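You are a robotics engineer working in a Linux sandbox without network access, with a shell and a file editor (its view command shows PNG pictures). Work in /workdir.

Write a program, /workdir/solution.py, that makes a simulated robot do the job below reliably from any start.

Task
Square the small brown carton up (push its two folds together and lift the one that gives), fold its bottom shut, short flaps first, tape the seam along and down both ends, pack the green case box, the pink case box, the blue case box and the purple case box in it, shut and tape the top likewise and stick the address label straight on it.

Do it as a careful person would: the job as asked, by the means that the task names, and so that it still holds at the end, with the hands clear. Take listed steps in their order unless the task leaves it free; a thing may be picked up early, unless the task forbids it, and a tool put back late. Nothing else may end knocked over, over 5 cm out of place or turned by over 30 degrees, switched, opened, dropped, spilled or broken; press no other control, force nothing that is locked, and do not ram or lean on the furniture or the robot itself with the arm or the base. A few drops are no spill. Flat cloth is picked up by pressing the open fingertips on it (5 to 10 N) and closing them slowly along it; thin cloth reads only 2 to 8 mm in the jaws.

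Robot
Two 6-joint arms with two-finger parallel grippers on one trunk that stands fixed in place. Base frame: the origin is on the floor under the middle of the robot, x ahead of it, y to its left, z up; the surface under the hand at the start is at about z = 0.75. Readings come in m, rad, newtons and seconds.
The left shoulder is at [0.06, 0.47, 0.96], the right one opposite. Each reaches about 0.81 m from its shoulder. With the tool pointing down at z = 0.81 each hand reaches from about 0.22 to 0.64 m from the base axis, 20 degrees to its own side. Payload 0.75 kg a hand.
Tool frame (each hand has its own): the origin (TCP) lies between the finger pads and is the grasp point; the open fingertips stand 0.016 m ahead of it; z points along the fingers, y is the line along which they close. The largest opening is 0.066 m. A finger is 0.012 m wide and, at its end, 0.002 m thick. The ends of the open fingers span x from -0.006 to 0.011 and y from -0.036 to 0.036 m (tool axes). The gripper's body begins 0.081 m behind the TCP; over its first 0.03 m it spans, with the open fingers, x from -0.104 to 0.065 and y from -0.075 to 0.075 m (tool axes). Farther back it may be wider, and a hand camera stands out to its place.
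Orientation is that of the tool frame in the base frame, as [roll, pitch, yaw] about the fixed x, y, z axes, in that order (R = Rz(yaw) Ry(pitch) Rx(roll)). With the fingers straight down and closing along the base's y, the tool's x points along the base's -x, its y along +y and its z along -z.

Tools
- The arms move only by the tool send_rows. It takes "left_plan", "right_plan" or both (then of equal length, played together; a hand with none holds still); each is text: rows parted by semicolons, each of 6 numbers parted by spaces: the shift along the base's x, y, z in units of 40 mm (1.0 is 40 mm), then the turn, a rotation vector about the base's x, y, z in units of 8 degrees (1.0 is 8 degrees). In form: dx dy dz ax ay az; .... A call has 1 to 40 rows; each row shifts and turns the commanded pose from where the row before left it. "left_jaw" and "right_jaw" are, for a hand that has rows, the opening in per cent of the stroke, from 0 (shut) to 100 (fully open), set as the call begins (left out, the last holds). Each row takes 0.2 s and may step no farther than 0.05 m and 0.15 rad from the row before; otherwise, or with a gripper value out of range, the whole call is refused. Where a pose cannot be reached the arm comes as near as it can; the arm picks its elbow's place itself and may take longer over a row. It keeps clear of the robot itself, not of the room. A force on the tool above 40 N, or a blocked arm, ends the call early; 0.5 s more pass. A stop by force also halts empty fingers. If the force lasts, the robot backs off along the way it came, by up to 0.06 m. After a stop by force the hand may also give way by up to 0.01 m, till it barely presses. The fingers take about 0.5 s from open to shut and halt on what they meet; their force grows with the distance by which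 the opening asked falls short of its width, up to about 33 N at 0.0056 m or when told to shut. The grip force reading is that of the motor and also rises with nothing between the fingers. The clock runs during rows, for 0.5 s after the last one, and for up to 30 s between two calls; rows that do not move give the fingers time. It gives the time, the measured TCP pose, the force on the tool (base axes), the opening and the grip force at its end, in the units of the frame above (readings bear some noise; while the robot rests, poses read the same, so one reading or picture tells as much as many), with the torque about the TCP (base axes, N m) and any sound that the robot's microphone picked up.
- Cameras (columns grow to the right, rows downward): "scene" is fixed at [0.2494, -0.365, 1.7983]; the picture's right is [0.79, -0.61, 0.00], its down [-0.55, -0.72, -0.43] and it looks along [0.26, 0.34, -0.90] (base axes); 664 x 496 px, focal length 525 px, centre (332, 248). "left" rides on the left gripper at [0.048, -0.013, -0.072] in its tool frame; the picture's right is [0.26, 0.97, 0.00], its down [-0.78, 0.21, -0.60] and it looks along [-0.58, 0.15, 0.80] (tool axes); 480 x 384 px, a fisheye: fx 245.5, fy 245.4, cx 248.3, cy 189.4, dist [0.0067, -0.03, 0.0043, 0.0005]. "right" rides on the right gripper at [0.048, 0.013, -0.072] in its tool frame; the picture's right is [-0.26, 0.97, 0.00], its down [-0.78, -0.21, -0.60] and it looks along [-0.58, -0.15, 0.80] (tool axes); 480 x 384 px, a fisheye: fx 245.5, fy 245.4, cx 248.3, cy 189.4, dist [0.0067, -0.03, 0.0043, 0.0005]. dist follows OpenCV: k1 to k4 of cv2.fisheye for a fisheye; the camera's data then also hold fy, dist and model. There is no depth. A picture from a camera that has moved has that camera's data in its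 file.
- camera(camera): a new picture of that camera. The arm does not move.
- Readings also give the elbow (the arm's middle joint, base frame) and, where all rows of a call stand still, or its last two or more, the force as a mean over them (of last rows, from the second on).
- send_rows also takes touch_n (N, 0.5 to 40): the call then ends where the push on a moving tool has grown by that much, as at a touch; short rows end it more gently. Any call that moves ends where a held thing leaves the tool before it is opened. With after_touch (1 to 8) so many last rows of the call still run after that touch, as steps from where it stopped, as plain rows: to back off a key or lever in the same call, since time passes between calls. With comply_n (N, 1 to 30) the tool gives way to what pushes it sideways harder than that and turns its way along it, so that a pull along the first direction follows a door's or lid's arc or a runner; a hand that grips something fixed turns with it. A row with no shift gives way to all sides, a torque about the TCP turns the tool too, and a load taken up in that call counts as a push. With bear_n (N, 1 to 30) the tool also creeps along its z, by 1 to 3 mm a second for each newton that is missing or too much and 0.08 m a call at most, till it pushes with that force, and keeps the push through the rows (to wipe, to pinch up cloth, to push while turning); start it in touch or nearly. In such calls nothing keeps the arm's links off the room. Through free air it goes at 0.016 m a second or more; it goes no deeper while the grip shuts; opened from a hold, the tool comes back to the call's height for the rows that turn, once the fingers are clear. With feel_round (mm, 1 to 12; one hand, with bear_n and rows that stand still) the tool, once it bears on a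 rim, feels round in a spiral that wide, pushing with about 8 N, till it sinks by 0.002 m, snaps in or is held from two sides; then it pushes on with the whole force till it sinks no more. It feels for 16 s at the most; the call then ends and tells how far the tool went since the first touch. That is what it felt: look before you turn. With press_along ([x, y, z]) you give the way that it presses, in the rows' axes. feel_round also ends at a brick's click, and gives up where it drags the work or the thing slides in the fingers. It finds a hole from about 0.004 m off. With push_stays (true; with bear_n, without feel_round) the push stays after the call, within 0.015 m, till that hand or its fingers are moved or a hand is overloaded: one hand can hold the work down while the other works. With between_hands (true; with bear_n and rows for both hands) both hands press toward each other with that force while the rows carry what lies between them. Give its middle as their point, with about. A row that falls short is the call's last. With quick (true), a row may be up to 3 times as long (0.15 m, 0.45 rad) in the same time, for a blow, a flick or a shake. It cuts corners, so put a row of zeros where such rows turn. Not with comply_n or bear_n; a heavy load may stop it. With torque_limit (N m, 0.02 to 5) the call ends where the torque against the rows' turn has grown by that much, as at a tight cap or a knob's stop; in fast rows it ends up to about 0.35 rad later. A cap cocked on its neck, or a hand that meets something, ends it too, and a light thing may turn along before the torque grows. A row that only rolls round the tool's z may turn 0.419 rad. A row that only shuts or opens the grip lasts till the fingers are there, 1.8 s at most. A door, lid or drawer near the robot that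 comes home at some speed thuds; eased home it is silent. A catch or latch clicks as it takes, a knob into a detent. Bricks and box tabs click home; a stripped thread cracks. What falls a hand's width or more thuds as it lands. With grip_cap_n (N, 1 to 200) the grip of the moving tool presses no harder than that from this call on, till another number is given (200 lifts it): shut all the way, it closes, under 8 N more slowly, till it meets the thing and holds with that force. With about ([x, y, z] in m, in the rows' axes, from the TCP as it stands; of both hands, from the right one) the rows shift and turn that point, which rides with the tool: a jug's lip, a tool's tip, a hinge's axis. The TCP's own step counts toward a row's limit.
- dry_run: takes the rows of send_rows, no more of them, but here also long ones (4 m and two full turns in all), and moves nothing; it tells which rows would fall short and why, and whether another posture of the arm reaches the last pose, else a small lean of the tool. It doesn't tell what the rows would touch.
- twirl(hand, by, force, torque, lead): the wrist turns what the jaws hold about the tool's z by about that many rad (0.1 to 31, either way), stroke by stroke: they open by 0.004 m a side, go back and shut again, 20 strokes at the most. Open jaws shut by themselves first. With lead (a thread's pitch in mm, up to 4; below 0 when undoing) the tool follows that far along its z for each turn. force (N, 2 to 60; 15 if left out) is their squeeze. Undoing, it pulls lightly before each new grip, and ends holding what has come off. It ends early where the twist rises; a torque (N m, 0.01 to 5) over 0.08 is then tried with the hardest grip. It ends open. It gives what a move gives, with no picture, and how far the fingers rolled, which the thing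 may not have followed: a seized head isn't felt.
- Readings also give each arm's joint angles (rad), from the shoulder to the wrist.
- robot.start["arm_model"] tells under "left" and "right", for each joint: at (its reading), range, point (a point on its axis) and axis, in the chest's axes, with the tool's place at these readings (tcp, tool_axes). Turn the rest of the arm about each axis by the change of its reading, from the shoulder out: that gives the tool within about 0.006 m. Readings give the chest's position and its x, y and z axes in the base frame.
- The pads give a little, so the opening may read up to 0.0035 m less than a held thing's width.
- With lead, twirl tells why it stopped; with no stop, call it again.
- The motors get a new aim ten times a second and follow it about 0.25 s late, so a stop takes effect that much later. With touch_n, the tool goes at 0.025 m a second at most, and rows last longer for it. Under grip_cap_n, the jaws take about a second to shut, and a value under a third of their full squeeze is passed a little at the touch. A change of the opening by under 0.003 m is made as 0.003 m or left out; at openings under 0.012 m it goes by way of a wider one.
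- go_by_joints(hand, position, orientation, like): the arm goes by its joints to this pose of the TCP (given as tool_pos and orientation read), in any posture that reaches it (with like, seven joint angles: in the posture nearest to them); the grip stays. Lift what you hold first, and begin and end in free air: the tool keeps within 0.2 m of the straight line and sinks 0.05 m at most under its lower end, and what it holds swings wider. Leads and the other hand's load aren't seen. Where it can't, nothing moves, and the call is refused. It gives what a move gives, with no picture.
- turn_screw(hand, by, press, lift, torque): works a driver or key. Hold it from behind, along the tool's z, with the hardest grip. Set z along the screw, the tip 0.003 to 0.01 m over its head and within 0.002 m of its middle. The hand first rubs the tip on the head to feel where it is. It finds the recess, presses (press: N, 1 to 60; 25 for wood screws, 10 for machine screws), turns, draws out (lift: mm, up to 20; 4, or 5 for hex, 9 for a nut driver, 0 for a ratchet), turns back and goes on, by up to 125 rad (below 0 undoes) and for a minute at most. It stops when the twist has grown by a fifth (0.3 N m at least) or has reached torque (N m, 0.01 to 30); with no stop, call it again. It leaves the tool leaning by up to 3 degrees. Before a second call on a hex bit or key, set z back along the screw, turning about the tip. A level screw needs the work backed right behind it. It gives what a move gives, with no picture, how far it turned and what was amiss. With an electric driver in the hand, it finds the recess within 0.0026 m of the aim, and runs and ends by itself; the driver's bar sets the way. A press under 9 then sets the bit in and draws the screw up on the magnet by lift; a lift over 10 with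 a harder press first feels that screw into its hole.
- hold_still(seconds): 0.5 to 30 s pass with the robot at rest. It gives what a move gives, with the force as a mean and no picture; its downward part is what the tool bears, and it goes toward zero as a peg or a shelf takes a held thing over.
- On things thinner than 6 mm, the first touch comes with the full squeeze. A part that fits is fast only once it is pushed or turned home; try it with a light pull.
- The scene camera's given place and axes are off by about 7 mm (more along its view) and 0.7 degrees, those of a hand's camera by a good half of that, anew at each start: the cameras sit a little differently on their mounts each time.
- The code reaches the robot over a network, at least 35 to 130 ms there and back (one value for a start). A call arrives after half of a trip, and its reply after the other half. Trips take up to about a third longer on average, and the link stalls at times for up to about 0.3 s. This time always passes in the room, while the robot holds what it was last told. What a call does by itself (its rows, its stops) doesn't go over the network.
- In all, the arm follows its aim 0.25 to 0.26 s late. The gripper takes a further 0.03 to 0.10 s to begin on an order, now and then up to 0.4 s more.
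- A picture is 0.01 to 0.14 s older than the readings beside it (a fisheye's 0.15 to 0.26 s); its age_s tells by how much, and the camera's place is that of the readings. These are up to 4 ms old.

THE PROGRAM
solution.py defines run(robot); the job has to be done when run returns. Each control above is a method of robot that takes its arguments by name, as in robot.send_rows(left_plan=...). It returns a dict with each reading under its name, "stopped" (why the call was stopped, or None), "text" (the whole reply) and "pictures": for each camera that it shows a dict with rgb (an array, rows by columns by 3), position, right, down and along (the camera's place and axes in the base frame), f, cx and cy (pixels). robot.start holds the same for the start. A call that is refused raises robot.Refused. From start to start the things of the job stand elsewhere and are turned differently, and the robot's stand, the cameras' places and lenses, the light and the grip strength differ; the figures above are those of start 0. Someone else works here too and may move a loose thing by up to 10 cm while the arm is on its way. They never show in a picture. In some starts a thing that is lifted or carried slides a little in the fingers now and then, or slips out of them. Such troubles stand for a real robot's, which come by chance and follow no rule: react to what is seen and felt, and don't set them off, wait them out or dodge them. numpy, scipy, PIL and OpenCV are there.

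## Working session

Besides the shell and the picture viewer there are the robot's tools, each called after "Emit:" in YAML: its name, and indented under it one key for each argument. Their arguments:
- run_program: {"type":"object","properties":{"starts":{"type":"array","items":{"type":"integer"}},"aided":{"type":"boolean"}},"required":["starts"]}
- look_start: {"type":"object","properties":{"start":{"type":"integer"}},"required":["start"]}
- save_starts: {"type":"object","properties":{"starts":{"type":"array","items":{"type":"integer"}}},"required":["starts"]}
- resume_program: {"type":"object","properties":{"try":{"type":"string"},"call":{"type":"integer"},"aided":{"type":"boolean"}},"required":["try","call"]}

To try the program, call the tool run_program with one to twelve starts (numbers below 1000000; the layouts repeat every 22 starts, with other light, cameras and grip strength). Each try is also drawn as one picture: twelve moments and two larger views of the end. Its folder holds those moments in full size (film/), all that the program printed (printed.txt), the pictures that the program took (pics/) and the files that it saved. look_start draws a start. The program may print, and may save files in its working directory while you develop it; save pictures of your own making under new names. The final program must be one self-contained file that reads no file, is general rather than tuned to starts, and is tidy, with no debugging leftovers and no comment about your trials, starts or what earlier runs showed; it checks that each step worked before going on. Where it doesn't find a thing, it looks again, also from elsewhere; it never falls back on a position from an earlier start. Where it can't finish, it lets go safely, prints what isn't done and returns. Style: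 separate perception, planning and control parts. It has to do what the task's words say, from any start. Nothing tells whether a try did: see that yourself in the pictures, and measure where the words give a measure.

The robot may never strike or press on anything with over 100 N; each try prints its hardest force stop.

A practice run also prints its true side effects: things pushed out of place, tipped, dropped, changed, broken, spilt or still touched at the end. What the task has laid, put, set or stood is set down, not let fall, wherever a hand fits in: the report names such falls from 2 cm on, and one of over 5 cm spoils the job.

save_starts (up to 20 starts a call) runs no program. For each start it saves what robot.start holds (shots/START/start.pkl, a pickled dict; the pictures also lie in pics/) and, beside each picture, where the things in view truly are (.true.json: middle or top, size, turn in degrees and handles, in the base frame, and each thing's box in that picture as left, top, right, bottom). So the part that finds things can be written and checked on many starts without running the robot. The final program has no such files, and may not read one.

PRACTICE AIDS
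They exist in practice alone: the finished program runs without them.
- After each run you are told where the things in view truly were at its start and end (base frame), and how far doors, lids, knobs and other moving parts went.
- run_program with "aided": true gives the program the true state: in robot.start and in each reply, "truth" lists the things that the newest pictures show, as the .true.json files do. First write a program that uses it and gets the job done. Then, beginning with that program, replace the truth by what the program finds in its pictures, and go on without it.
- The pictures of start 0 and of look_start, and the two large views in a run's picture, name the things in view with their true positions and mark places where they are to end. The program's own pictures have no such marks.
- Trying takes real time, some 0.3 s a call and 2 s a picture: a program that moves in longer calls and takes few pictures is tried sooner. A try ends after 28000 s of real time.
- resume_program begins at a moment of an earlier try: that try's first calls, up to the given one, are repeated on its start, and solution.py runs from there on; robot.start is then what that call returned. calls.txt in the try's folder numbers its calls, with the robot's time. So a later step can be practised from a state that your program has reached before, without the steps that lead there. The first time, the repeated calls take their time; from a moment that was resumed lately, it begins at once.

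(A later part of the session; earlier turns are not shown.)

```bash
cd /workdir; cat final/d_planning.py final/e_control.py
```

```text
# ======================================================================================
# Planning: hand poses, and ways that keep clear of the room
# ======================================================================================

TIP = 0.016
WIDE = 0.066
REACH = 0.588
FURNITURE = Shape.joined([Shape.block((-0.13, 0, 0.73), (0.60, 1.6, 0.20)), Shape.block((-0.35, 0, 1.3), (0.2, 0.2, 1.0)),
                          Shape.block((0.90, -0.2, 0.88), (0.24, 1.0, 0.27)), Shape.block((0.4, -1.0, 1.2), (1.2, 0.1, 1.0))])
GUN_BALLS = np.array([[*GUN_ROLL + rz(a) @ X * 0.03, 0.033] for a in range(0, 360, 60)]
                     + [[x, 0.034, 0, 0.018] for x in np.arange(-0.28, -0.16, 0.025)]
                     + [[x, y, z, 0.014] for x, y in ((0, 0), (-0.012, 0.02), (-0.04, 0.015)) for z in (-0.015, 0.015)])
BOX_BALLS = np.array([[x, y, 0, 0.022] for x in (-0.033, 0, 0.033) for y in (-0.011, 0.011)])


class NoRoom(Trouble):
    """No way was found for a move."""


def hand_balls(hand, opening):
    """The hand as balls (x, y, z, radius) in the tool's frame."""
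    balls = [(x, y, -0.085, 0.016) for x in (-0.01, 0.01) for y in np.linspace(-0.06, 0.06, 7)]
    balls += [(0, 0, z, 0.036) for z in (-0.125, -0.16, -0.20)]
    balls += [(0.047, -0.013 * SIDE[hand], -0.083, 0.019), (-0.05, 0, -0.118, 0.02)]
    balls += [(-0.085, y, -0.122, 0.026) for y in (-0.008, 0.008)]
    for back in (0.002, 0.011, 0.022, 0.035, 0.050, 0.068):
        radius = 0.001 + 0.19 * back
        balls += [(x * (0.006 + 0.285 * back - radius), y * (opening / 2 + radius), TIP - back, radius)
                  for x in (-1, 1) for y in (-1, 1)]
    return np.array(balls)


def hand_gap(hand, pose, shape, opening, behind=0.01):
    """How near the hand, from so far behind its grasp point on, comes to a shape."""
    balls = hand_balls(hand, opening)
    balls = placed_balls(balls[balls[:, 2] < -behind], pose)
    return (shape.distance(balls[:, :3]) - balls[:, 3]).min()


def placed_balls(balls, pose):
    return np.column_stack([pose[0] + balls[:, :3] @ pose[1].T, balls[:, 3]])


def arm_balls(hand, q, balls):
    """The hand's balls at these joint angles, and seven more along the forearm and the upper arm."""
    pose, points, _ = chain(hand, q)
    base, elbow, wrist = points[1:4]
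    links = [[*elbow + (wrist - elbow) * share, 0.032] for share in (0.82, 0.62, 0.42, 0.2)]
    links += [[*base + (elbow - base) * share, 0.05] for share in (1.0, 0.7, 0.4)]
    return np.vstack([placed_balls(balls, pose), links])


def gaps(balls, others):
    """How far each ball is from the nearest of the others."""
    return (cdist(balls[:, :3], others[:, :3]) - others[:, 3]).min(1) - balls[:, 3]


class Room:
    """What an arm, with these balls for its hand and load, has to keep clear of. `top` is the direction in the
    tool's frame of the load's upper side, which may not be turned down."""

    def __init__(self, hand, balls, shapes, other_arm=None, top=None):
        self.hand, self.balls, self.other_arm, self.top = hand, balls, other_arm, top
        self.shape = Shape.joined([FURNITURE, *shapes])

    def clearance(self, q):
        if self.top is not None and fk(self.hand, q)[1][2] @ self.top < -0.2:
            return -1.0
        balls = arm_balls(self.hand, q, self.balls)
        least = (self.shape.distance(balls[:, :3]) - balls[:, 3]).min()
        outer = balls[:len(self.balls)][np.hypot(self.balls[:, 0], self.balls[:, 1]) > 0.045]
        least = min(least, gaps(outer, balls[-7:]).min() + 0.015, (balls[:, 2] - balls[:, 3]).min() - TABLE)
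        if self.other_arm is not None:
            least = min(least, gaps(balls, self.other_arm).min() - 0.008)
        return least


def clear_options(hand, make, options, shapes, opening, least=0.004, behind=0.01):
    """Those options at whose poses the hand keeps clear of the shapes, one for each pose; tight ones cost more."""
    kept = []
    for cost, *arguments in options:
        gap = min(hand_gap(hand, pose[:2], shape, opening, behind) for pose, shape in zip(make(*arguments), shapes))
        if gap >= least:
            kept.append((cost + max(0, 1 - (gap - least) / 0.01), *arguments))
    return kept


def with_tip(tip, axes, across=0.0):
    """The pose that has its fingertip there; `across` picks a point off the middle, along the tool's y."""
    return np.array(tip) - axes @ [0, across, TIP], axes


def tip_of(pose):
    return pose[0] + pose[1][:, 2] * TIP


def shifted(pose, by):
    return (pose[0] + by, *pose[1:])


def compose(outer, inner):
    return outer[0] + outer[1] @ inner[0], outer[1] @ inner[1]


def inverse(pose):
    return -pose[1].T @ pose[0], pose[1].T


def pointing(way, pitch, roll=0):
    """Axes of a hand that points along a level direction, pitched down; unrolled, its jaws close level."""
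    return frame(way * cos(pitch) - Z * sin(pitch), np.cross(Z, way)) @ rz(roll)


def between(a, b, share):
    return a[0] + (b[0] - a[0]) * share, turn(rotvec(b[1] @ a[1].T) * share) @ a[1]


def nearest(hand, pose, q):
    """The joint angles for a pose that lie nearest to q, or None."""
    return min(ik(hand, pose[:2]), key=lambda found: np.abs(found - q).sum(), default=None)


def strain(hand, q):
    """From 0 up: how near joint angles come to their limits, to a straight wrist and to full reach."""
    to_limit = min((q - JOINT_MIN).min(), (JOINT_MAX - q).min())
    return (max(0, 1 - to_limit / 0.3) ** 2 + max(0, 1 - abs(q[4]) / 0.4) ** 2
            + max(0, (stretch(hand, fk(hand, q)) - 0.54) / 0.06) ** 2)


def postures(hand, poses):
    """Every run of joint angles that follows the poses without a jump."""
    dense = [poses[0][:2]]
    for a, b in zip(poses, poses[1:]):
        count = math.ceil(max(norm(b[0] - a[0]) / 0.04, norm(rotvec(b[1] @ a[1].T)) / 0.25, 1e-3))
        dense += [between(a, b, (k + 1) / count) for k in range(count)]
    for first in ik(hand, dense[0]):
        run = [first]
        for pose in dense[1:]:
            q = nearest(hand, pose, run[-1])
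            if q is None or np.abs(q - run[-1]).max() > 0.9 or stretch(hand, pose) > REACH:
                break
            run.append(q)
        else:
            yield run


def choose(room, make, options, now, least=0.004, roomy=0.02):
    """Each option is a cost and the arguments from which `make` makes poses. Gives the arguments of the
    best one that the arm can follow in the clear, the joint angles with which it begins, and its whole cost."""
    hand = room.hand
    runs = [(cost + 2 * max(strain(hand, q) for q in run) + 0.06 * np.abs(run[0] - now).sum(), run, arguments)
            for cost, *arguments in options for run in postures(hand, make(*arguments))]
    best, result = np.inf, None
    for cost, run, arguments in sorted(runs, key=lambda r: r[0]):
        if cost >= best:
            break
        clearance = min(room.clearance(q) for q in run)
        cost += 2 * max(0, 1 - (clearance - least) / roomy) ** 2
        if clearance >= least and cost < best:
            best, result = cost, (arguments, run[0], cost)
    if result is None:
        raise NoRoom(f'the {hand} hand has no room for the next move')
    return result


def free_way(room, start, goal, margin=0.025):
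    """Joint angles to pass on the way from start to goal. Near either end less than the margin will do."""
    hand, rng = room.hand, np.random.default_rng(0)
    ends = [(fk(hand, q), min(margin, room.clearance(q))) for q in (start, goal)]

    def clear(a, b):
        count = math.ceil(max((np.abs(b - a) * [6, 6, 5, 2, 2, 1.5]).max() / 0.2, 1))
        for q in np.linspace(a, b, count + 1)[rng.permutation(count + 1)]:
            at = fk(hand, q)[0]
            if room.clearance(q) < min([margin] + [c + 0.2 * norm(at - pose[0]) for pose, c in ends]) - 0.002:
                return False
        return True

    stops = [start, goal]
    for (pose, _), q in zip(ends, (start, goal)):
        for back, up in ((0, 0.07), (0.06, 0), (0.05, 0.14), (0.12, 0.04)):
            stops.append(nearest(hand, shifted(pose, Z * up - pose[1][:, 2] * back), q))
    stops = [q for q in stops if q is not None]
    for extra in (0, 25, 60):
        for _ in range(extra):
            q = start + (goal - start) * rng.random() + rng.normal(size=6) * [0.35, 0.35, 0.35, 0.3, 0.4, 0.3]
            q = np.clip(q - [0, 0.25, 0.1, 0, 0, 0], JOINT_MIN + 0.1, JOINT_MAX - 0.1)
            if room.clearance(q) > margin and stretch(hand, fk(hand, q)) < 0.58:
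                stops.append(q)
        length = cdist(stops, stops, 'minkowski', w=[4, 4, 3, 1, 1, 0.4])
        queue, done = [(length[0, 1], 0.0, (0,))], set()
        while queue:
            _, gone, way = heapq.heappop(queue)
            if way[-1] in done or (len(way) > 1 and not clear(stops[way[-2]], stops[way[-1]])):
                continue
            if way[-1] == 1:
                return [stops[i] for i in way[1:]]
            done.add(way[-1])
            for i in set(range(len(stops))) - done:
                further = gone + length[way[-1], i] + 0.1
                heapq.heappush(queue, (further + length[i, 1], further, way + (i,)))
    raise NoRoom(f'the {hand} arm finds no free way')


def looking(hand, target, distance, bearing, elevation, roll=0):
    """The pose from which the hand's camera sees the target clear of the fingers, from that bearing."""
    sight = unit([-0.33, 0.09 * SIDE[hand], 0.94])
    towards = pointing(-rz(bearing) @ X, elevation, roll)
    axes = towards @ frame(sight, Y).T
    return target - towards[:, 2] * distance - axes @ [0.048, -0.013 * SIDE[hand], -0.072], axes


# ======================================================================================
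# Control: soft joints with sag and friction, and the cameras
# ======================================================================================

ROW_TIME = 0.2
STIFFNESS = np.array([170, 200, 350, 70, 300, 20.0])
SAG = np.array([0, 3.9, 1.5, 15, 7, 0]) * 1e-3
PLAY = np.array([2.2, 10, 6.8, 2.2, 4, 2.2]) * 1e-3
PLAY_UNDER_LOAD = np.array([0, 1.25, 0, 0, 0, 0]) * 1e-3
MOST_TRIM = np.array([0.01] * 3 + [0.07] * 3)


class Halt(Trouble):
    """The robot ended a move early."""


class Arm:
    """One arm: its true joint angles as wanted and as read, and the pose that the robot aims at."""

    def __init__(self, hand, world):
        self.hand, self.world = hand, world
        self.reading = self.goal = self.aim = self.anchor = None
        self.push, self.side, self.trim = np.zeros(3), np.ones(6), np.zeros(6)
        self.opening = self.gap = WIDE
        self.load = None

    @property
    def joints(self):
        return self.reading + self.world.offsets(self.hand)

    @property
    def pose(self):
        return fk(self.hand, self.joints)

    @property
    def wanted(self):
        return fk(self.hand, self.goal)

    def balls(self, opening=None):
        balls = hand_balls(self.hand, self.gap if opening is None else opening)
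        return balls if self.load is None else np.vstack([balls, placed_balls(self.load.balls, self.load.pose)])

    def rest_here(self):
        """After a stop the robot aims at the pose that it reads."""
        self.goal = self.anchor = self.joints
        self.aim, self.push, self.trim = fk(self.hand, self.reading), np.zeros(3), np.zeros(6)

    def aim_for(self, q, push):
        """The pose to command so that the arm gets to q and pushes with that force there."""
        (at, axes), points, joint_axes = chain(self.hand, q)

        def torque(place, force):
            return (np.cross(joint_axes, place - points) * force).sum(1)

        elbow, wrist = points[2:4]
        weight = (torque(0.3 * points[1] + 0.7 * elbow, -7.8 * Z) * (np.arange(6) < 2)
                  + torque((elbow + wrist) / 2, -7.4 * Z) * (np.arange(6) < 3)
                  + torque(wrist + axes @ [-0.008, 0, 0.085], -7.4 * Z))
        if self.load is None:
            target = q + torque(at + axes[:, 2] * TIP, push) / STIFFNESS
        else:
            target = q + (torque(at + axes @ self.load.pose[0], push)
                          + torque(at + axes @ self.load.middle, self.load.weight * Z)) / STIFFNESS
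        moved = (target - self.anchor) * self.side
        self.side = np.where(moved < -0.0015, -self.side, self.side)
        self.anchor = np.where((moved > 0) | (moved < -0.0015), target, self.anchor)
        lead = self.side * (PLAY + PLAY_UNDER_LOAD * np.abs(weight)) - SAG * weight
        at, axes = fk(self.hand, target + lead - self.world.offsets(self.hand))
        return at + self.trim[:3], turn(self.trim[3:]) @ axes

    def leg(self, step, speed, spin):
        """For a step, given as joint angles or as (place, axes[, push]): its count of rows, and its points."""
        start, pose, pushed = self.goal, self.wanted, self.push
        straight = isinstance(step, tuple)
        end = step[:2] if straight else fk(self.hand, step)
        push = np.array(step[2], float) if straight and len(step) > 2 else np.zeros(3)
        far, angle = norm(end[0] - pose[0]), norm(rotvec(end[1] @ pose[1].T))
        if not straight:
            change = np.abs(step - start)
            far, angle = max(far, change[:3].max() * 0.4), max(angle, change.max())

        def point(share):
            q = nearest(self.hand, between(pose, end, share), self.goal) if straight else start + (step - start) * share
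            if q is None or np.abs(q - self.goal).max() > 1.0:
                raise Trouble(f'the {self.hand} arm cannot follow its way')
            self.goal, self.push = q, pushed + (push - pushed) * share
            return self.aim_for(q, self.push)

        time = max(far / speed, math.degrees(angle) / spin, norm(push - pushed) / 25)
        return max(1, math.ceil(time / ROW_TIME - 1e-6)), point


class Load:
    """A held thing: its pose in the tool's frame, the balls that wrap it, and its weight."""

    def __init__(self, name, pose, balls, weight):
        self.name, self.pose, self.balls, self.weight = name, pose, balls, weight

    @property
    def middle(self):
        return self.pose[0] + self.pose[1] @ self.balls[:, :3].mean(0)


class Body:
    """Both arms and the cameras."""

    def __init__(self, robot, world):
        self.robot, self.world = robot, world
        self.arms = {hand: Arm(hand, world) for hand in HANDS}
        self.heard, self.adrift = '', set(HANDS)
        self._read(robot.start)
        for arm in self.arms.values():
            arm.rest_here()

    def _read(self, reply):
        for hand, arm in self.arms.items():
            arm.reading = np.delete(np.array(reply[f'{hand}_joint angles'], float), 2)
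            arm.gap = reply[f'{hand}_finger_gap']
        self.heard += str(reply.get('heard') or '')

    def _send(self, aims, openings, options):
        """Sends each hand through its list of commanded poses."""
        rows, last = {hand: [] for hand in aims}, {hand: self.arms[hand].aim for hand in aims}
        for poses in zip(*aims.values()):
            steps = {hand: np.r_[(p - last[hand][0]) / 0.04, rotvec(R @ last[hand][1].T) / math.radians(8)]
                     for hand, (p, R) in zip(aims, poses)}
            parts = math.ceil(max(max(norm(s[:3]) / 1.2, norm(s[3:]) / 1.04, 1e-3) for s in steps.values()))
            for hand, pose in zip(aims, poses):
                rows[hand] += [' '.join(f'{v:.5f}' for v in steps[hand] / parts)] * parts
                last[hand] = pose
        for hand, opening in openings.items():
            self.arms[hand].opening = opening
            options = {**options, f'{hand}_jaw': min(100.0, 100 * opening / WIDE)}
        for first in range(0, max(map(len, rows.values())), 40):
            reply = self.robot.send_rows(**{f'{h}_plan': '; '.join(r[first:first + 40]) for h, r in rows.items()}, **options)
            self._read(reply)
            if reply['stopped']:
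                for hand in aims:
                    self.arms[hand].rest_here()
                    self.adrift.add(hand)
                raise Halt(reply['stopped'])
        for hand in aims:
            self.arms[hand].aim = last[hand]

    def move(self, speed=0.06, spin=30, jaws=None, rest=0, grip=None, **ways):
        """Takes the hands through their steps together. `jaws` are openings; `rest` is a time at the end."""
        ways = {hand: way if isinstance(way, list) else [way] for hand, way in ways.items()}
        arms = [self.arms[hand] for hand in HANDS if hand in ways or hand in (jaws or {})]
        before = [(arm.goal, arm.push, arm.side, arm.anchor) for arm in arms]
        aims = {arm.hand: [] for arm in arms}
        try:
            for k in range(max(map(len, ways.values()), default=0)):
                legs = {hand: self.arms[hand].leg(way[k], speed, spin) for hand, way in ways.items() if k < len(way)}
                count = max(rows for rows, _ in legs.values())
                for arm, share in itertools.product(arms, np.arange(1, count + 1) / count):
                    aims[arm.hand].append(legs[arm.hand][1](share) if arm.hand in legs else (aims[arm.hand] or [arm.aim])[-1])
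        except Trouble:
            for arm, state in zip(arms, before):
                arm.goal, arm.push, arm.side, arm.anchor = state
            raise
        for arm in arms:
            aims[arm.hand] += (aims[arm.hand] or [arm.aim])[-1:] * max(round(rest / ROW_TIME), not ways)
        self._send(aims, jaws or {}, {} if grip is None else {'grip_cap_n': grip})

    def settle(self, *hands, within=0.0015, tries=3):
        """In free air: takes out what the hands are still off their wanted poses."""
        for _ in range(tries):
            aims = {}
            for arm in (self.arms[hand] for hand in hands):
                (at, axes), (want_at, want_axes) = arm.pose, arm.wanted
                if norm(tip_of(arm.pose) - tip_of(arm.wanted)) > within or norm(rotvec(axes @ want_axes.T)) > 0.015:
                    short = arm.goal - arm.joints
                    arm.side = np.where(np.abs(short) > 0.003, np.sign(short), arm.side)
                    arm.trim = np.clip(arm.trim + 0.8 * np.r_[want_at - at, rotvec(want_axes @ axes.T)], -MOST_TRIM, MOST_TRIM)
                    aims[arm.hand] = [arm.aim_for(arm.goal, arm.push)]
            if not aims:
                return
            self._send(aims, {}, {})

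    def room(self, hand, without=(), opening=None):
        """The room as the hand finds it now, but for the named things or the other arm."""
        arm, other = self.arms[hand], self.arms[OTHER[hand]]
        shapes = [self.world.shape(name) for name in self.world.things if name not in without]
        other_arm = None if other.hand in without else arm_balls(other.hand, other.joints, other.balls())
        return Room(hand, arm.balls(opening), shapes, other_arm, None if arm.load is None else arm.load.pose[1][:, 2])

    def _rejoin(self, hand):
        """Has the robot take up the arm's present pose as its aim, so that the aim is known again."""
        arm = self.arms[hand]
        place, axes = arm.aim
        try:
            reply = self.robot.go_by_joints(hand=hand, position=place.tolist(), like=np.insert(arm.reading, 2, 0).tolist(),
                                            orientation=Rotation.from_matrix(axes).as_euler('xyz').tolist())
        except self.robot.Refused:
            return
        self._read(reply)
        if reply['stopped']:
            arm.rest_here()
        else:
            self.adrift.discard(hand)

    def travel(self, hand, goal, opening=None, speed=0.16, spin=36):
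        """Takes a hand through free air to those joint angles."""
        arm = self.arms[hand]
        for _ in range(3):
            room = self.room(hand, opening=max(arm.gap, opening or 0))
            way, arm.trim = free_way(room, arm.goal, goal), np.zeros(6)
            if hand in self.adrift and room.clearance(arm.joints) > 0.03:
                self._rejoin(hand)
            self.move(speed, spin, None if opening is None else {hand: opening}, **{hand: way})
            off = arm.joints - goal
            if abs(goal[4]) < 0.3:
                off[[3, 5]] = off[3] + off[5]
            if np.abs(off).max() < 0.25:
                return
            arm.goal = arm.anchor = arm.joints
        raise Trouble(f'the {hand} arm did not get where it was sent')

    def approach(self, hand, make, options, opening=None, least=0.004, **room):
        """Chooses among the options and goes to the first pose of the best. Gives that option's arguments."""
        arguments, q, _ = choose(self.room(hand, opening=opening, **room), make, options, self.arms[hand].goal, least)
        self.travel(hand, q, opening)
        return arguments

    def wait(self, seconds):
        self._read(self.robot.hold_still(seconds=seconds))

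    def view(self, camera):
        picture = self.robot.camera(camera=camera)['pictures'][camera]
        return self.world.view(camera, picture, self.arms[camera].reading if camera in HANDS else None)
```

```bash
cd /workdir; cat final/f_looking.py final/g_boxes.py
```

```text
# ======================================================================================
# Looking about
# ======================================================================================

PARKED = {'left': np.array([-0.05, -0.6, 1.8, 0, 1.7, 0]), 'right': np.array([-0.3, -0.6, 1.8, 0, 1.7, 0])}
# Views over the table: x and y of the spot looked at, then the camera's distance, bearing, elevation and roll.
ROUND = {'left': [(0.46, 0.22, 0.40, 150, 70, 0), (0.60, 0.10, 0.42, 160, 48, 25), (0.42, -0.04, 0.40, 95, 48, -30),
                  (0.42, 0.14, 0.36, 70, 66, -35), (0.46, 0.06, 0.38, 175, 58, 45)],
         'right': [(0.50, -0.48, 0.42, 180, 68, 0), (0.60, -0.16, 0.42, 200, 48, -25), (0.42, -0.04, 0.40, 265, 48, 30),
                   (0.44, -0.24, 0.36, 290, 66, 35), (0.48, -0.40, 0.38, 160, 58, -45)]}
LYING_DOUBT = np.array([0.004, 0.004, 0, 3, 0, 0])


class Scout:
    """Takes the pictures that keep the estimate up to date. `lying` names the things that lie as at the start."""

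    def __init__(self, body):
        self.body, self.world, self.lying, self.view = body, body.world, set(BUILD), None

    def look(self, camera, sought=None):
        """Takes in a picture, looks in it for things that aren't where they were, and gives the verdicts."""
        self.view = self.body.view(camera)
        verdict = self.world.learn(self.view)
        lost = [name for name in sorted(self.lying)
                if name not in self.world or (verdict[name] is False and (camera == 'scene' or name == sought))]
        if (camera == 'scene' or any(verdict.values())) and sum(self.world.find(self.view, name) for name in lost):
            verdict = self.world.learn(self.view)
        return verdict

    def park(self, *hands):
        for hand in hands:
            if np.abs(self.body.arms[hand].goal - PARKED[hand]).max() > 0.01:
                self.body.travel(hand, PARKED[hand])

    def look_from(self, hand, x, y, distance, bearing, elevation, roll, height=TABLE, sought=None):
        def make(more, steeper):
            return [looking(hand, np.array([x, y, height]), distance + more, bearing, elevation + steeper, roll)]

        options = [(10 * more + 0.02 * abs(steeper), more, steeper) for more in (0, 0.04, 0.09) for steeper in (0, -10, 10)]
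        try:
            self.body.approach(hand, make, options, WIDE, least=0.03)
        except NoRoom:
            return {}
        self.body.move(rest=0.4, jaws={hand: WIDE})
        return self.look(hand, sought)

    def survey(self):
        """Finds all things, and learns from them how the cameras and the joints are off."""
        self.park(*HANDS)
        self.look('scene')
        for _ in range(2):
            for hand in HANDS:
                for spot in ROUND[hand]:
                    self.look_from(hand, *spot)
                self.park(hand)
            self.look('scene')
            missing = [name for name in BUILD if name not in self.world]
            if not missing and max(self.world.unsure(hand) for hand in HANDS) < 1.0:
                return
        if missing:
            raise Trouble('not found: ' + ', '.join(missing))

    def sees(self, name, doubt, *cameras):
        """Doubts a thing's numbers anew and tells whether any of the cameras finds it there."""
        self.world.expect(name, self.world[name], doubt)
        return any([self.look(camera, name).get(name) for camera in cameras])

    def locate(self, name, doubt=LYING_DOUBT):
        """Makes sure where a thing is: from above, then with free hands out of the way, then with their cameras."""
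        if self.sees(name, doubt, 'scene'):
            return
        free = [hand for hand in HANDS if self.body.arms[hand].load is None]
        self.park(*free)
        if self.sees(name, 2.5 * np.array(doubt), 'scene'):
            return
        for hand in free:
            seen = any(self.look_from(hand, *spot, sought=name).get(name) for spot in ROUND[hand])
            self.park(hand)
            if seen and self.look('scene').get(name) is not False:
                return
        raise Trouble(f'the {name} is not to be seen')

    def examine(self, doubt):
        """Finds the carton from above, and then has each free hand look at it from its own side."""
        self.locate('carton', doubt)
        for hand in HANDS:
            if self.body.arms[hand].load is None:
                x, y, height = Carton(self.world['carton']).middle
                self.look_from(hand, x, y, 0.34, 118 * SIDE[hand], 38, 0, height + 0.03)


# ======================================================================================
# The steps: moving the boxes
# ======================================================================================

BOX_GRIP, BOX_WEIGHT = 12, 0.8
GAP_UNDER_BOX = 0.008


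def box_grip(lean, flip, skew=0):
    """The tool's pose in a box's frame: the jaws close on its long sides, a little above its middle."""
    return with_tip((0, 0, 0.002), rx(skew) @ ry(lean) @ frame(-Z, flip * Y))


def backed(pose, back, up=0.0):
    return shifted(pose, Z * up - pose[1][:, 2] * back)


def corners(shape):
    p = shape.panels
    return np.concatenate([p[:, 0] + a * p[:, 1] + b * p[:, 2] for a in (0, 0.25, 0.5, 0.75, 1) for b in (0, 0.5, 1)])


def lying_box(x, y, yaw):
    return np.array([x, y, TABLE + BOX[2] / 2, yaw, 0, 0])


class Skill:
    """What the steps have in common."""

    def __init__(self, body, scout):
        self.body, self.scout, self.world, self.arms = body, scout, body.world, body.arms

    @property
    def carton(self):
        return Carton(self.world['carton'])

    def refine(self, doubt, *cameras):
        """With the hands near it: makes sure that the carton is still there, and takes up its place more closely."""
        before = self.carton
        if not self.scout.sees('carton', doubt, *cameras) or norm(self.carton.middle - before.middle) > 0.014:
            raise Trouble('the carton is not where it was')

    def confirm(self):
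        """Makes sure, as far as the arms let it be seen from above, that the carton has not been moved."""
        trial = copy.deepcopy(self.world)
        trial.expect('carton', trial['carton'], carton_doubt(place=0.006, yaw=2))
        if trial.learn(self.body.view('scene'))['carton'] is False or norm(trial['carton'][:2] - self.carton.middle[:2]) > 0.009:
            raise Trouble('the carton is not where it was')

    def holding(self, hand, pose):
        """The tool's pose at which the held thing has that pose."""
        return compose(pose, inverse(self.arms[hand].load.pose))

    def check_load(self, hand):
        """Makes sure that the hand still holds its load, and takes up how that lies in the fingers."""
        arm = self.arms[hand]
        load = arm.load
        if arm.gap < 0.015:
            arm.load = None
            raise Trouble(f'the {load.name} has slipped out of the fingers')
        self.body.move(**{hand: []}, rest=0.4)
        pose = fit_held(self.body.view(hand), load.name, compose(arm.pose, load.pose), inverse(load.pose)[0],
                        [0.005, 0.001, 0.005, 2.5, 7, 2.5], [Y * swing for swing in (0, -7, 7)])
        if pose is not None:
            load.pose = compose(inverse(arm.pose), pose)

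    def drag(self, hand, name, spot, goal, force):
        """Presses two open fingertips on a spot of a thing's top and slides it to the goal (x, y, yaw)."""
        now = self.world[name]
        middle, swing = np.r_[now[:2], 0], goal[2] - now[3]

        def make(bearing, pitch, roll, push=0):
            axes = pointing(rz(bearing) @ X, pitch, roll)
            path = [with_tip(middle + share * np.r_[goal[:2] - now[:2], 0] + rz(share * swing) @ (spot - middle),
                             rz(share * swing) @ axes) for share in (0, 0.5, 1)]
            way = np.r_[unit(goal[:2] - now[:2]) * 0.3, -1]
            on = [(*shifted(pose, Z * 0.004), push * (way if k else -Z)) for k, pose in enumerate(path)]
            return [shifted(path[0], Z * 0.04), shifted(path[0], Z * 0.012), *on, shifted(path[-1], Z * 0.04)]

        across = [now[3] + 90 + side + k for side in (0, 180) for k in (0, -15, 15)] if name in COLOURS else range(-90, 91, 15)
        options = [(0.01 * abs(pitch - 65), bearing, pitch, roll) for bearing in across for pitch in (80, 65, 50, 40)
                   for roll in (0, 180)]
        arguments = self.body.approach(hand, make, options, 0.05, without=[name])
        poses = make(*arguments, force)
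        self.body.move(**{hand: poses[1]})
        self.body.settle(hand)
        self.body.move(0.03, **{hand: poses[2]}, rest=0.4)
        self.body.move(0.04, 15, **{hand: poses[3:5]}, rest=0.4)
        self.body.move(0.04, **{hand: [(*self.arms[hand].pose, -0.5 * force * Z), shifted(self.arms[hand].pose, Z * 0.05)]})
        now[[0, 1, 3]] = goal
        return now


class Boxes(Skill):
    """Picks boxes up and sets them down."""

    def _to_box(self, colour, lean, flip, skew):
        grip = compose(rigid_pose(self.world[colour]), box_grip(lean, flip, skew))
        return [backed(grip, 0.03, 0.025), backed(grip, 0.005, 0.022), grip, shifted(grip, Z * 0.06)]

    @staticmethod
    def grips(leans=(0, -15, 15, -30, 30, -45, 45, -55, 55)):
        return [(abs(lean) / 90 + abs(skew) / 15, lean, flip, skew) for lean in leans for flip in (1, -1) for skew in (0, -9, 9)]

    def can_pick(self, hand, colour, options=None):
        room = self.body.room(hand, [colour, OTHER[hand]], WIDE)
        try:
            return choose(room, lambda *a: self._to_box(colour, *a), options or self.grips(), PARKED[hand], 0.002)[0]
        except NoRoom:
            return None

    def pick(self, hand, colour, options=None):
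        """Takes the box up by one of those grips; tells whether it lay there and is held now."""
        body, arm = self.body, self.arms[hand]
        before = self.world[colour]
        grip = body.approach(hand, lambda *a: self._to_box(colour, *a), options or self.grips(), WIDE, 0.002, without=[colour])
        body.settle(hand, within=0.003, tries=1)
        if not self.scout.sees(colour, LYING_DOUBT, hand, 'scene'):
            self.scout.locate(colour)
            return False
        if norm(self.world[colour][:2] - before[:2]) > 0.015 or abs(wrap(self.world[colour][3] - before[3])) > 10:
            return False
        poses = self._to_box(colour, *grip)
        body.move(**{hand: poses[1]})
        body.settle(hand)
        body.move(0.04, **{hand: poses[2]})
        body.settle(hand, within=0.003, tries=1)
        body.move(jaws={hand: 0}, grip=BOX_GRIP, rest=1.2)
        if not 0.049 < arm.gap < 0.058:
            body.move(jaws={hand: WIDE}, rest=0.6)
            body.move(**{hand: poses[3]})
            return False
        held = compose(inverse(arm.pose), rigid_pose(self.world[colour]))
        arm.load = Load(colour, (held[0] * [1, 0, 1], box_grip(*grip[:2])[1].T), BOX_BALLS, BOX_WEIGHT)
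        self.world.forget(colour)
        self.scout.lying.discard(colour)
        body.move(**{hand: poses[3]})
        return True

    def put(self, hand, places):
        """Sets the held box on the table at the best of the places, each a cost and the box's numbers."""
        body, arm = self.body, self.arms[hand]

        def make(numbers):
            down = self.holding(hand, rigid_pose(numbers))
            return [shifted(down, Z * 0.06), shifted(down, Z * GAP_UNDER_BOX)]

        numbers, = body.approach(hand, make, places, least=0.003)
        above, near = make(numbers)
        body.move(**{hand: near})
        body.settle(hand, within=0.003, tries=1)
        body.move(0.03, **{hand: shifted(near, -Z * (GAP_UNDER_BOX + 0.002))})
        body.move(jaws={hand: WIDE}, rest=0.6)
        self.world.expect(arm.load.name, numbers, LYING_DOUBT)
        self.scout.lying.add(arm.load.name)
        arm.load = None
        body.move(**{hand: above})

    def _places(self, spots, swings):
        """Places at those spots that are free, each with the box's long way toward the left shoulder or near it."""
        others = [self.world[name][:2] for name in COLOURS if name in self.world]
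        return [(cost + abs(k) / 60, lying_box(x, y, heading([x, y, 0] - shoulder('left')) + k + half))
                for cost, (x, y) in spots if min((norm(other - [x, y]) for other in others), default=1) > 0.115
                for k in swings for half in (0, 180)]

    def _draw_near(self, colour):
        """Slides a box that no hand can grip toward a shoulder, as far as there is room."""
        now = self.world[colour]
        others = Shape.joined([self.world.shape(name) for name in self.world.things if name != colour])
        tried = []
        for hand in HANDS:
            away = np.r_[now[:2], 0] - shoulder(hand) * [1, 1, 0]
            for bearing, swing in itertools.product(range(-60, 61, 20), (0, -20, 20)):
                for length in np.arange(0.02, 0.17, 0.02):
                    goal = lying_box(*(now[:3] - rz(bearing) @ unit(away) * length)[:2], now[3] + swing * min(1, length / 0.06))
                    if others.distance(corners(BUILD[colour](goal))).min() < 0.012:
                        break
                    line = goal[:3] - shoulder(hand)
                    reach = math.hypot(*line[:2]) - 0.13 * abs(cos(goal[3] - heading(line))) ** 3
                    tried.append((max(reach, 0.53) + 0.1 * length + 0.5 * norm(away), hand, goal[[0, 1, 3]]))
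        for _, hand, goal in sorted(tried, key=lambda t: t[0])[:12]:
            self.scout.park(OTHER[hand])
            try:
                self.world.expect(colour, self.drag(hand, colour, now[:3] + Z * BOX[2] / 2, goal, 4), 3 * LYING_DOUBT)
            except NoRoom:
                continue
            self.scout.park(hand)
            return self.scout.locate(colour, 3 * LYING_DOUBT)
        raise Trouble(f'the {colour} box cannot be reached')

    def clear_away(self, depth):
        """Moves the boxes that lie less far ahead than `depth` to the left, out of the way."""
        aside = [(3 * abs(x - 0.42) + 4 * abs(y - 0.43), (x, y)) for x in (0.36, 0.42, 0.48, 0.54) for y in (0.37, 0.43, 0.50, 0.56)]
        between_hands = [(3 * y, (x, y)) for x in (0.335, 0.36, 0.40) for y in (0.0, 0.03, 0.06, 0.09, 0.12)]
        for _ in range(16):
            in_way = sorted((c for c in COLOURS if self.world[c][0] < depth and self.world[c][1] < 0.33), key=lambda c: -self.world[c][1])
            if not in_way:
                return
            hand, colour = next((pair for pair in itertools.product(HANDS, in_way) if self.can_pick(*pair)), (None, in_way[0]))
            if hand is None:
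                self._draw_near(colour)
                continue
            self.scout.park(OTHER[hand])
            if self.pick(hand, colour):
                self.put(hand, self._places(aside, (0, -15, 15)) if hand == 'left' else self._places(between_hands, range(-90, 90, 15)))
                self.scout.look('scene')
        raise Trouble('the boxes could not be cleared away')

    def _into_slot(self, slot, held, tilt, half, swing):
        """The way down into a corner of the carton. The box is tilted there so that the hand clears the walls."""
        carton = self.carton
        axes = rz(carton.yaw + 90 + swing) @ rx(tilt * slot[1]) @ rz(half)
        height = TABLE + 2 * CARD + (BOX[1] * sin(tilt) + BOX[2] * cos(tilt)) / 2
        middle = np.r_[carton.at(0.057 * slot[0], 0.037 * slot[1], 0)[:2], height]
        return [compose((middle + Z * up - carton.near * slot[1] * inward, axes), inverse(held))
                for up, inward in ((0.21, 0), (0.11, 0), (GAP_UNDER_BOX, 0), (0.003, 0))]

    def pack(self, colour, slot):
        """Sets a box into the corner (along, near: each 1 or -1) of the open carton."""
        body, arm = self.body, self.arms['left']
        self.scout.locate('carton', STANDING_DOUBT / 2)
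        ways = [(tilt / 40, tilt, half, 0) for tilt in (12, 15, 18, 21, 24) for half in (0, 180)]

        def fitting(lean, flip, skew):
            held = inverse(box_grip(lean, flip, skew))
            room = Room('left', hand_balls('left', 0.062), [self.carton.shape])
            try:
                return choose(room, lambda *a: self._into_slot(slot, held, *a), ways, PARKED['left'], 0.001, 0.008)[2]
            except NoRoom:
                return np.inf

        costs = {lean: fitting(lean, 1, 0) for lean in range(-30, 31, 6)}
        grips = [(cost, lean * flip, flip, 0) for lean, cost in costs.items() if cost < np.inf for flip in (1, -1)]
        if not grips:
            raise NoRoom('the left hand finds no way into the carton')
        if not any(self.pick('left', colour, grips) for _ in range(4)):
            raise Trouble(f'the {colour} box was not gripped')

        def make(*way):
            return self._into_slot(slot, arm.load.pose, *way)

        way, q, _ = choose(body.room('left', opening=0.056), lambda *a: make(*a)[:3], ways, arm.goal, -0.003, 0.008)
        body.travel('left', q)
        self.check_load('left')
        self.scout.sees('carton', STANDING_DOUBT / 4, 'scene', 'left')
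        poses = make(*way)
        body.move(left=poses[:2])
        body.settle('left')
        body.move(0.04, left=poses[2])
        body.settle('left', within=0.003, tries=1)
        body.move(0.02, left=shifted(poses[3], -Z * 0.004))
        body.move(jaws={'left': 0.064}, rest=0.8)
        middle = compose(arm.wanted, arm.load.pose)[0]
        arm.load = None
        self.world.expect(colour, lying_box(*middle[:2], self.carton.yaw + 90) + np.r_[0, 0, 2 * CARD, 0, 0, 0], 2 * LYING_DOUBT)
        body.move(0.04, left=backed(arm.wanted, 0.035))
        body.move(left=poses[1::-1])
```

```bash
cd /workdir; cat final/i_folding.py final/j_taping.py final/y_job.py
```

```text
# ======================================================================================
# The steps: folding the flaps
# ======================================================================================

END_FLAP = {'left': LEFT, 'right': RIGHT}
FOLDED_DOUBT = carton_doubt(place=0.008, yaw=3, shear=2, upper=2)
SET_SHARE = 0.6
SETTING_TIME = 12


class Folding(Skill):
    """Creased card springs back, and the light carton slides from any push that nothing balances. So the flaps
    are bent in pairs or with the carton pressed down, and held until the creases have set."""

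    def _inspect(self, expected, **more):
        """Takes the hands off and measures how the carton has come out."""
        self.world.expect('carton', expected.numbers, FOLDED_DOUBT)
        self.scout.park(*HANDS)
        self.scout.examine(FOLDED_DOUBT + carton_doubt(**more))

    def short_flaps(self, deepest):
        """Bends both short flaps far in at once, so that they come to rest nearly level."""
        body = self.body
        self.scout.examine(STANDING_DOUBT / 2)
        before = self.carton

        def push(hand, angle, gap=0.0, force=3.5):
            tip, normal = self.carton.on_flap(END_FLAP[hand], angle, 0.062, 0.0035 + gap)
            way = -level(self.carton.out[END_FLAP[hand]])
            return (*with_tip(tip, pointing(way, np.interp(angle, (0, 90, 140), (40, 48, 61)))), -normal * force * (gap == 0))

        def both(*steps, speed=0.05, rest=0.0):
            body.move(speed, rest=rest, **{hand: [push(hand, *step) for step in steps] for hand in HANDS})

        first = before.upper[[LEFT, RIGHT]].min()
        for hand in HANDS:
            body.approach(hand, lambda: [push(hand, first, 0.022), push(hand, deepest)], [(0,)], 0, without=['carton'])
        self.confirm()
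        both((first, 0.012))
        body.settle(*HANDS)
        if first < 30:
            both((first, 0, 0), (15,), (30,), (45,), (60,), (45, 0, 1), (28, 0, 0), (45,))
        both(*[(angle,) for angle in np.linspace(max(first, 60), deepest, 6)], rest=0.4)
        body.wait(SETTING_TIME)
        both((deepest - 15, 0, 2), (100, 0, 1), (80, 0, 0), (60, 0.02), (40, 0.04))
        self._inspect(self.carton.but(short=SET_SHARE * deepest, shear=0), short=6)
        if self.carton.upper[[LEFT, RIGHT]].min() < SET_SHARE * deepest - 14:
            raise Trouble('the short flaps did not stay down')

    def _fork(self, inset, height, roll, opening=WIDE, force=0.0):
        """The left hand astride the near flap's end: one fingertip is over the short flap, the other outside."""
        carton = self.carton
        tip = carton.at(HALF_LENGTH - inset, HALF_WIDTH - 0.042 - roll * 4e-5, LONG_RIM + height)
        return (*with_tip(tip, pointing(-carton.along, 30, -roll), opening / 2 + 0.001), -Z * force)

    def _thumb(self, height, force=0.0, inset=0.028):
        """The right fingertips over the short flap at their end."""
        carton = self.carton
        return (*with_tip(carton.at(inset - HALF_LENGTH, -0.025, LONG_RIM + height), pointing(carton.along, 34)), -Z * force)

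    def bend_near_flap(self):
        """Both hands press the short flaps down while the left one rolls the near flap in over them."""
        body, fork, thumb = self.body, self._fork, self._thumb
        rolls = (35, 48, 60, 75, 90, 102)
        body.approach('right', lambda: [thumb(0.05), thumb(-0.008)], [(0,)], 0, without=['carton'])
        body.approach('left', lambda: [fork(-0.02, 0.06, 15), fork(0.028, 0, 25), *[fork(0.028, 0, roll) for roll in rolls],
                                       fork(-0.045, 0.02, 75)], [(0,)], WIDE, without=['carton'])
        self.confirm()
        body.move(left=[fork(-0.01, 0.05, 15), fork(0.022, 0.035, 15)], right=[thumb(0.04), thumb(0.035)])
        body.settle(*HANDS)
        body.move(0.04, left=[fork(0.028, 0.006, 20), fork(0.028, -0.004, 25, force=15)], right=[thumb(0.006), thumb(-0.007, 12)])
        body.move(0.05, 20, left=[fork(0.028, -0.004, roll, force=15) for roll in rolls])
        for opening in (0.057, 0.048, 0.040):
            body.move(jaws={'left': opening}, left=fork(0.028, -0.004, rolls[-1], opening, 15), grip=200, rest=0.4)
        body.wait(8)
        body.move(right=thumb(-0.007, 16), left=fork(0.028, -0.002, 98, 0.040, 2))
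        body.move(jaws={'left': WIDE}, left=fork(0.028, 0.005, 90), rest=0.4)
        body.move(left=[fork(0, 0.008, 82), fork(-0.045, 0.02, 75)])
        body.move(0.04, right=[thumb(-0.002), thumb(0.03, 0, 0.01), thumb(0.05, 0, -0.03)])
        self._inspect(self.carton.but(upper=[87, 39, 87, self.carton.upper[FAR]]), upper=[0, 6, 0, 0])
        if self.carton.upper[NEAR] < 26:
            raise Trouble('the near flap did not bend')

    def long_flaps(self):
        """Shuts both long flaps at once, the left hand the near one and the right hand the far one."""
        body, before, flaps = self.body, self.carton, {'left': NEAR, 'right': FAR}

        def way(hand, steps, yaw, pitch, roll):
            poses, carton = [], self.carton
            for angle, gap, force in steps:
                angle = max(angle, carton.upper[flaps[hand]])
                tip, normal = carton.on_flap(flaps[hand], angle, 0.060, 0.004 + gap)
                axes = pointing(rz(yaw) @ carton.along * -SIDE[hand], pitch, roll)
                poses.append((*with_tip(tip + carton.along * 0.006 * SIDE[hand], axes), -normal * force))
            return poses

        def both(*steps):
            body.move(0.04, **{hand: way(hand, steps, *chosen[hand]) for hand in HANDS})

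        options = [(abs(yaw - 20) / 30 + abs(pitch - 45) / 30 + abs(roll) / 90, yaw, pitch, roll)
                   for yaw in (0, 10, 20, 30) for pitch in (28, 35, 42, 50) for roll in (0, 25, 50)]
        passed, chosen = [(-20, 0.035, 0), (-20, 0, 0), (25, 0, 0), (50, 0, 0), (90, 0, 0)], {}
        shapes = [before.but(long=np.maximum(angle, before.upper[[NEAR, FAR]])).shape for angle, _, _ in passed]
        for hand in HANDS:
            make = functools.partial(way, hand, passed)
            chosen[hand] = body.approach(hand, make, clear_options(hand, make, options, shapes, 0, 0.006, 0.06), 0, without=['carton'])
        self.confirm()
        both((-20, 0.018, 0))
        body.settle(*HANDS)
        both((-20, 0, 0), *[(angle, 0, 4.5) for angle in range(10, 91, 10)], (90, 0, 8))
        body.wait(SETTING_TIME)
        both((90, 0, 5), (78, 0, 3), (66, 0, 1.5), (54, 0.002, 0), (48, 0.025, 0))
        self._inspect(self.carton.but(short=88, long=SET_SHARE * 90), long=3)
        if self.carton.upper[[NEAR, FAR]].min() < 44:
            raise Trouble('the long flaps did not stay down')


# ======================================================================================
# The steps: taping
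# ======================================================================================

GUN_WEIGHT = 3.5
SETTLED_TILT = 57
ROLLER = 0.0115
TOP = LONG_RIM + CARD
END = HALF_LENGTH + CARD


def gun_grip(tilt):
    """The tool's pose in the gun's frame. It grips deep and from behind, so that the handle's tail bears on the hand."""
    axes = frame([sin(tilt), 0, -cos(tilt)], -Y)
    return np.array([-0.19, GUN_HANDLE[1], 0]) + axes[:, 2] * 0.0106, axes


class Taping(Skill):
    """Works the tape gun with the right hand."""

    gun_place = grip = gripped_at = None

    def _gun_at(self, along, height, slope, aside=0.0):
        """The tool's pose with the roller there, measured from the middle of the top, and the handle raised by `slope`."""
        carton = self.carton
        forward = -carton.along * cos(slope) - Z * sin(slope)
        axes = np.column_stack([forward, np.cross(carton.near, forward), carton.near])
        return self.holding('right', (carton.at(along, aside, TOP + height), axes))

    def _ready(self):
        return self._gun_at(-END - 0.07, 0.03, 68)

    def _at_gun(self, tilt, skew):
        """The tool's poses over the lying gun's handle and on it."""
        place, axes = compose(rigid_pose(self.gun_place), gun_grip(tilt))
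        return [(place + Z * height, rz(skew) @ axes) for height in (0.055, 0.025, 0)]

    @staticmethod
    def _raised(q):
        """The arm swung up from the shoulder: near the gun's place the wrist is too straight for a plain lift."""
        return q - np.radians([0, 19, 0, 0, 0, 0])

    def take_gun(self):
        body, arm = self.body, self.arms['right']
        options = [(abs(tilt - 41) / 10 + abs(skew) / 6, tilt, skew) for tilt in (33, 37, 41, 43) for skew in (0, -3, 3, -6, 6)]
        for _ in range(4):
            self.gun_place = self.world['gun']
            self.grip = body.approach('right', self._at_gun, options, 0.05, -0.005, without=['gun'])
            if not self.scout.sees('gun', LYING_DOUBT, 'right', 'scene'):
                self.scout.locate('gun')
            elif norm(self.world['gun'][:2] - self.gun_place[:2]) < 0.015 and abs(self.world['gun'][3] - self.gun_place[3]) < 6:
                break
        else:
            raise Trouble('the tape gun is not where it lay')
        self.gun_place = self.world['gun']
        for pose in self._at_gun(*self.grip)[1:]:
            body.move(0.03, right=pose)
            body.settle('right', within=0.002, tries=2)
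        body.move(jaws={'right': 0}, grip=200, rest=1.0)
        if not 0.016 < arm.gap < 0.027:
            raise Trouble('the tape gun was not gripped')
        arm.load = Load('gun', inverse(gun_grip(SETTLED_TILT)), GUN_BALLS, GUN_WEIGHT)
        self.world.forget('gun')
        self.scout.lying.discard('gun')
        self.gripped_at = arm.goal
        body.move(0.04, right=self._raised(arm.goal), rest=2)
        self.check_load('right')

    def _hold_flaps(self):
        """The left fingertips press both long flaps shut near the left end."""
        body = self.body

        def make(height, pitch, force=0):
            return (*with_tip(self.carton.at(0.088, 0, TOP + height), pointing(-self.carton.along, pitch)), -Z * force)

        body.approach('left', lambda: [make(0.075, 38), make(0, 26)], [(0,)], WIDE, without=['carton'])
        self.confirm()
        body.move(left=make(0.055, 38))
        body.settle('left')
        body.move(0.03, left=[make(0.035, 36, 3), make(0.015, 32, 8), make(0.004, 26, 18)])
        self.world.expect('carton', self.carton.but(upper=90).numbers, FOLDED_DOUBT)
        self.scout.sees('carton', carton_doubt(place=0.004, yaw=2, long=3), 'scene')

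    def _hold_side(self):
        """The left fingertips press the carton down at its far side, clear of the gun."""
        def make(yaw, pitch, height=0.03, force=0):
            carton = self.carton
            axes = pointing(rz(yaw) @ carton.near, pitch)
            return [(*with_tip(carton.at(-0.01, -0.058, TOP + height), axes), -Z * force)]

        options = [(abs(yaw) / 30 + abs(pitch - 30) / 20, yaw, pitch) for yaw in (0, 15, 30, 45) for pitch in (25, 32, 40)]
        chosen = self.body.approach('left', make, options, 0)
        self.body.move(left=make(*chosen, 0.012))
        self.body.settle('left')
        self.body.move(0.03, left=make(*chosen, 0.004, 18))

    def _lift_left(self):
        arm = self.arms['left']
        self.body.move(0.04, left=[(*arm.wanted, np.zeros(3)), shifted(arm.wanted, Z * 0.035)])

    def _roll(self, *steps, speed=0.05):
        """Each step: the roller's place along and over the top, the handle's slope, and the push inward and down."""
        along, poses, hold = self.carton.along, [], []
        for a, height, slope, inward, down in steps:
            poses.append((*self._gun_at(a, height, slope), along * inward - Z * down))
            hold.append((*self.arms['left'].wanted, self.arms['left'].push * Z - along * inward))
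        self.body.move(speed, 20, right=poses, **({'left': hold} if self.arms['left'].push.any() else {}))

    def tape(self):
        """Rolls the tape up the right end wall, along the seam and down the left end wall, and pulls it off."""
        body, wall, on_top = self.body, END + ROLLER, ROLLER
        self._hold_flaps()
        body.travel('right', nearest('right', self._ready(), np.zeros(6)), speed=0.1, spin=25)
        self.check_load('right')
        body.move(right=[self._gun_at(-wall - 0.04, -0.05, 80), self._gun_at(-wall - 0.012, -0.05, 84)])
        body.settle('right')
        self._roll((-wall, -0.05, 84, 4, 0), (-wall, -0.048, 84, 10, 0), (-wall, -0.04, 84, 10, 0), speed=0.02)
        self._roll((-wall, -0.015, 79, 10, 1), (-wall + 0.001, 0.003, 73, 9, 3), (-END + 0.002, on_top, 66, 5, 7),
                   (-0.10, on_top, 64, 2, 9), (-0.06, on_top, 60, 2, 9))
        self._lift_left()
        body.move(left=shifted(self.arms['left'].wanted, -self.carton.near * 0.14 + self.carton.along * 0.02))
        self._hold_side()
        self._roll(*[(a, on_top, slope, 2, 9) for a, slope in ((-0.02, 54), (0.03, 46), (0.08, 36), (0.118, 26))])
        self._roll((END + 0.007, 0.009, 18, -3, 6), (wall, 0, 11, -7, 2), (wall, -0.012, 8, -9, 0), (wall, -0.055, 8, -9, 0), speed=0.025)
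        self._roll((wall + 0.012, -0.052, 10, 0, 0), (wall + 0.06, -0.03, 20, 0, 0), (wall + 0.12, 0.03, 30, 0, 0))
        self._lift_left()
        self.scout.park('left')

    def put_gun(self):
        """Lays the gun down where it was taken from."""
        body, arm = self.body, self.arms['right']
        body.travel('right', self._raised(self.gripped_at), speed=0.1, spin=25)
        self.check_load('right')
        fingers = inverse(arm.load.pose)[0]
        down = shifted(fk('right', self.gripped_at), rigid_pose(self.gun_place)[1] @ (fingers - gun_grip(SETTLED_TILT)[0]))
        body.move(0.04, right=nearest('right', shifted(down, Z * 0.01), self.gripped_at))
        body.settle('right', within=0.003, tries=2)
        arm.load = None
        body.move(0.02, right=down, rest=0.4)
        body.move(jaws={'right': 0.05}, rest=0.8)
        body.move(right=shifted(down, Z * 0.025))
        body.move(right=(arm.goal + self._raised(arm.goal)) / 2)
        self.world.expect('gun', self.gun_place, LYING_DOUBT)
        self.scout.lying.add('gun')
        self.scout.sees('gun', 2 * LYING_DOUBT, 'right')
        self.scout.park('right')


# ======================================================================================
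# The job
# ======================================================================================

class Job:
    def __init__(self, robot):
        self.world = World()
        self.body = Body(robot, self.world)
        self.scout = Scout(self.body)
        self.boxes, self.erecting, self.folding, self.taping = [kind(self.body, self.scout) for kind in (Boxes, Erecting, Folding, Taping)]

    def steps(self):
        boxes, erecting, folding, taping = self.boxes, self.erecting, self.folding, self.taping
        slots = ((-1, -1), (-1, 1), (1, -1), (1, 1))

        def closing(end):
            return [(end + ' middle', lambda: erecting.slide(FOLDING_STATION)),
                    (end + ' short', lambda: folding.short_flaps(137 if end == 'b' else 124)),
                    (end + ' fork', folding.bend_near_flap),
                    (end + ' long', folding.long_flaps),
                    (end + ' slide', lambda: erecting.slide(TAPING_STATION)),
                    (end + ' gun', taping.take_gun),
                    (end + ' tape', taping.tape),
                    (end + ' back', taping.put_gun),
                    (end + ' return', lambda: erecting.slide(PACKING_STATION))]

        return [('survey', self.scout.survey),
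                ('clear', lambda: boxes.clear_away(0.56)),
                ('flat', erecting.place_flat),
                ('fetch', lambda: boxes.clear_away(1)),
                ('square', erecting.square),
                ('stand', erecting.stand_up),
                *closing('b'),
                ('flip', erecting.turn_over),
                *[(colour, functools.partial(boxes.pack, colour, slot)) for colour, slot in zip(COLOURS, slots)],
                *closing('t')]

    def do(self, name, step):
        step()


def run(robot):
    job = Job(robot)
    for name, step in job.steps():
        job.do(name, step)
```

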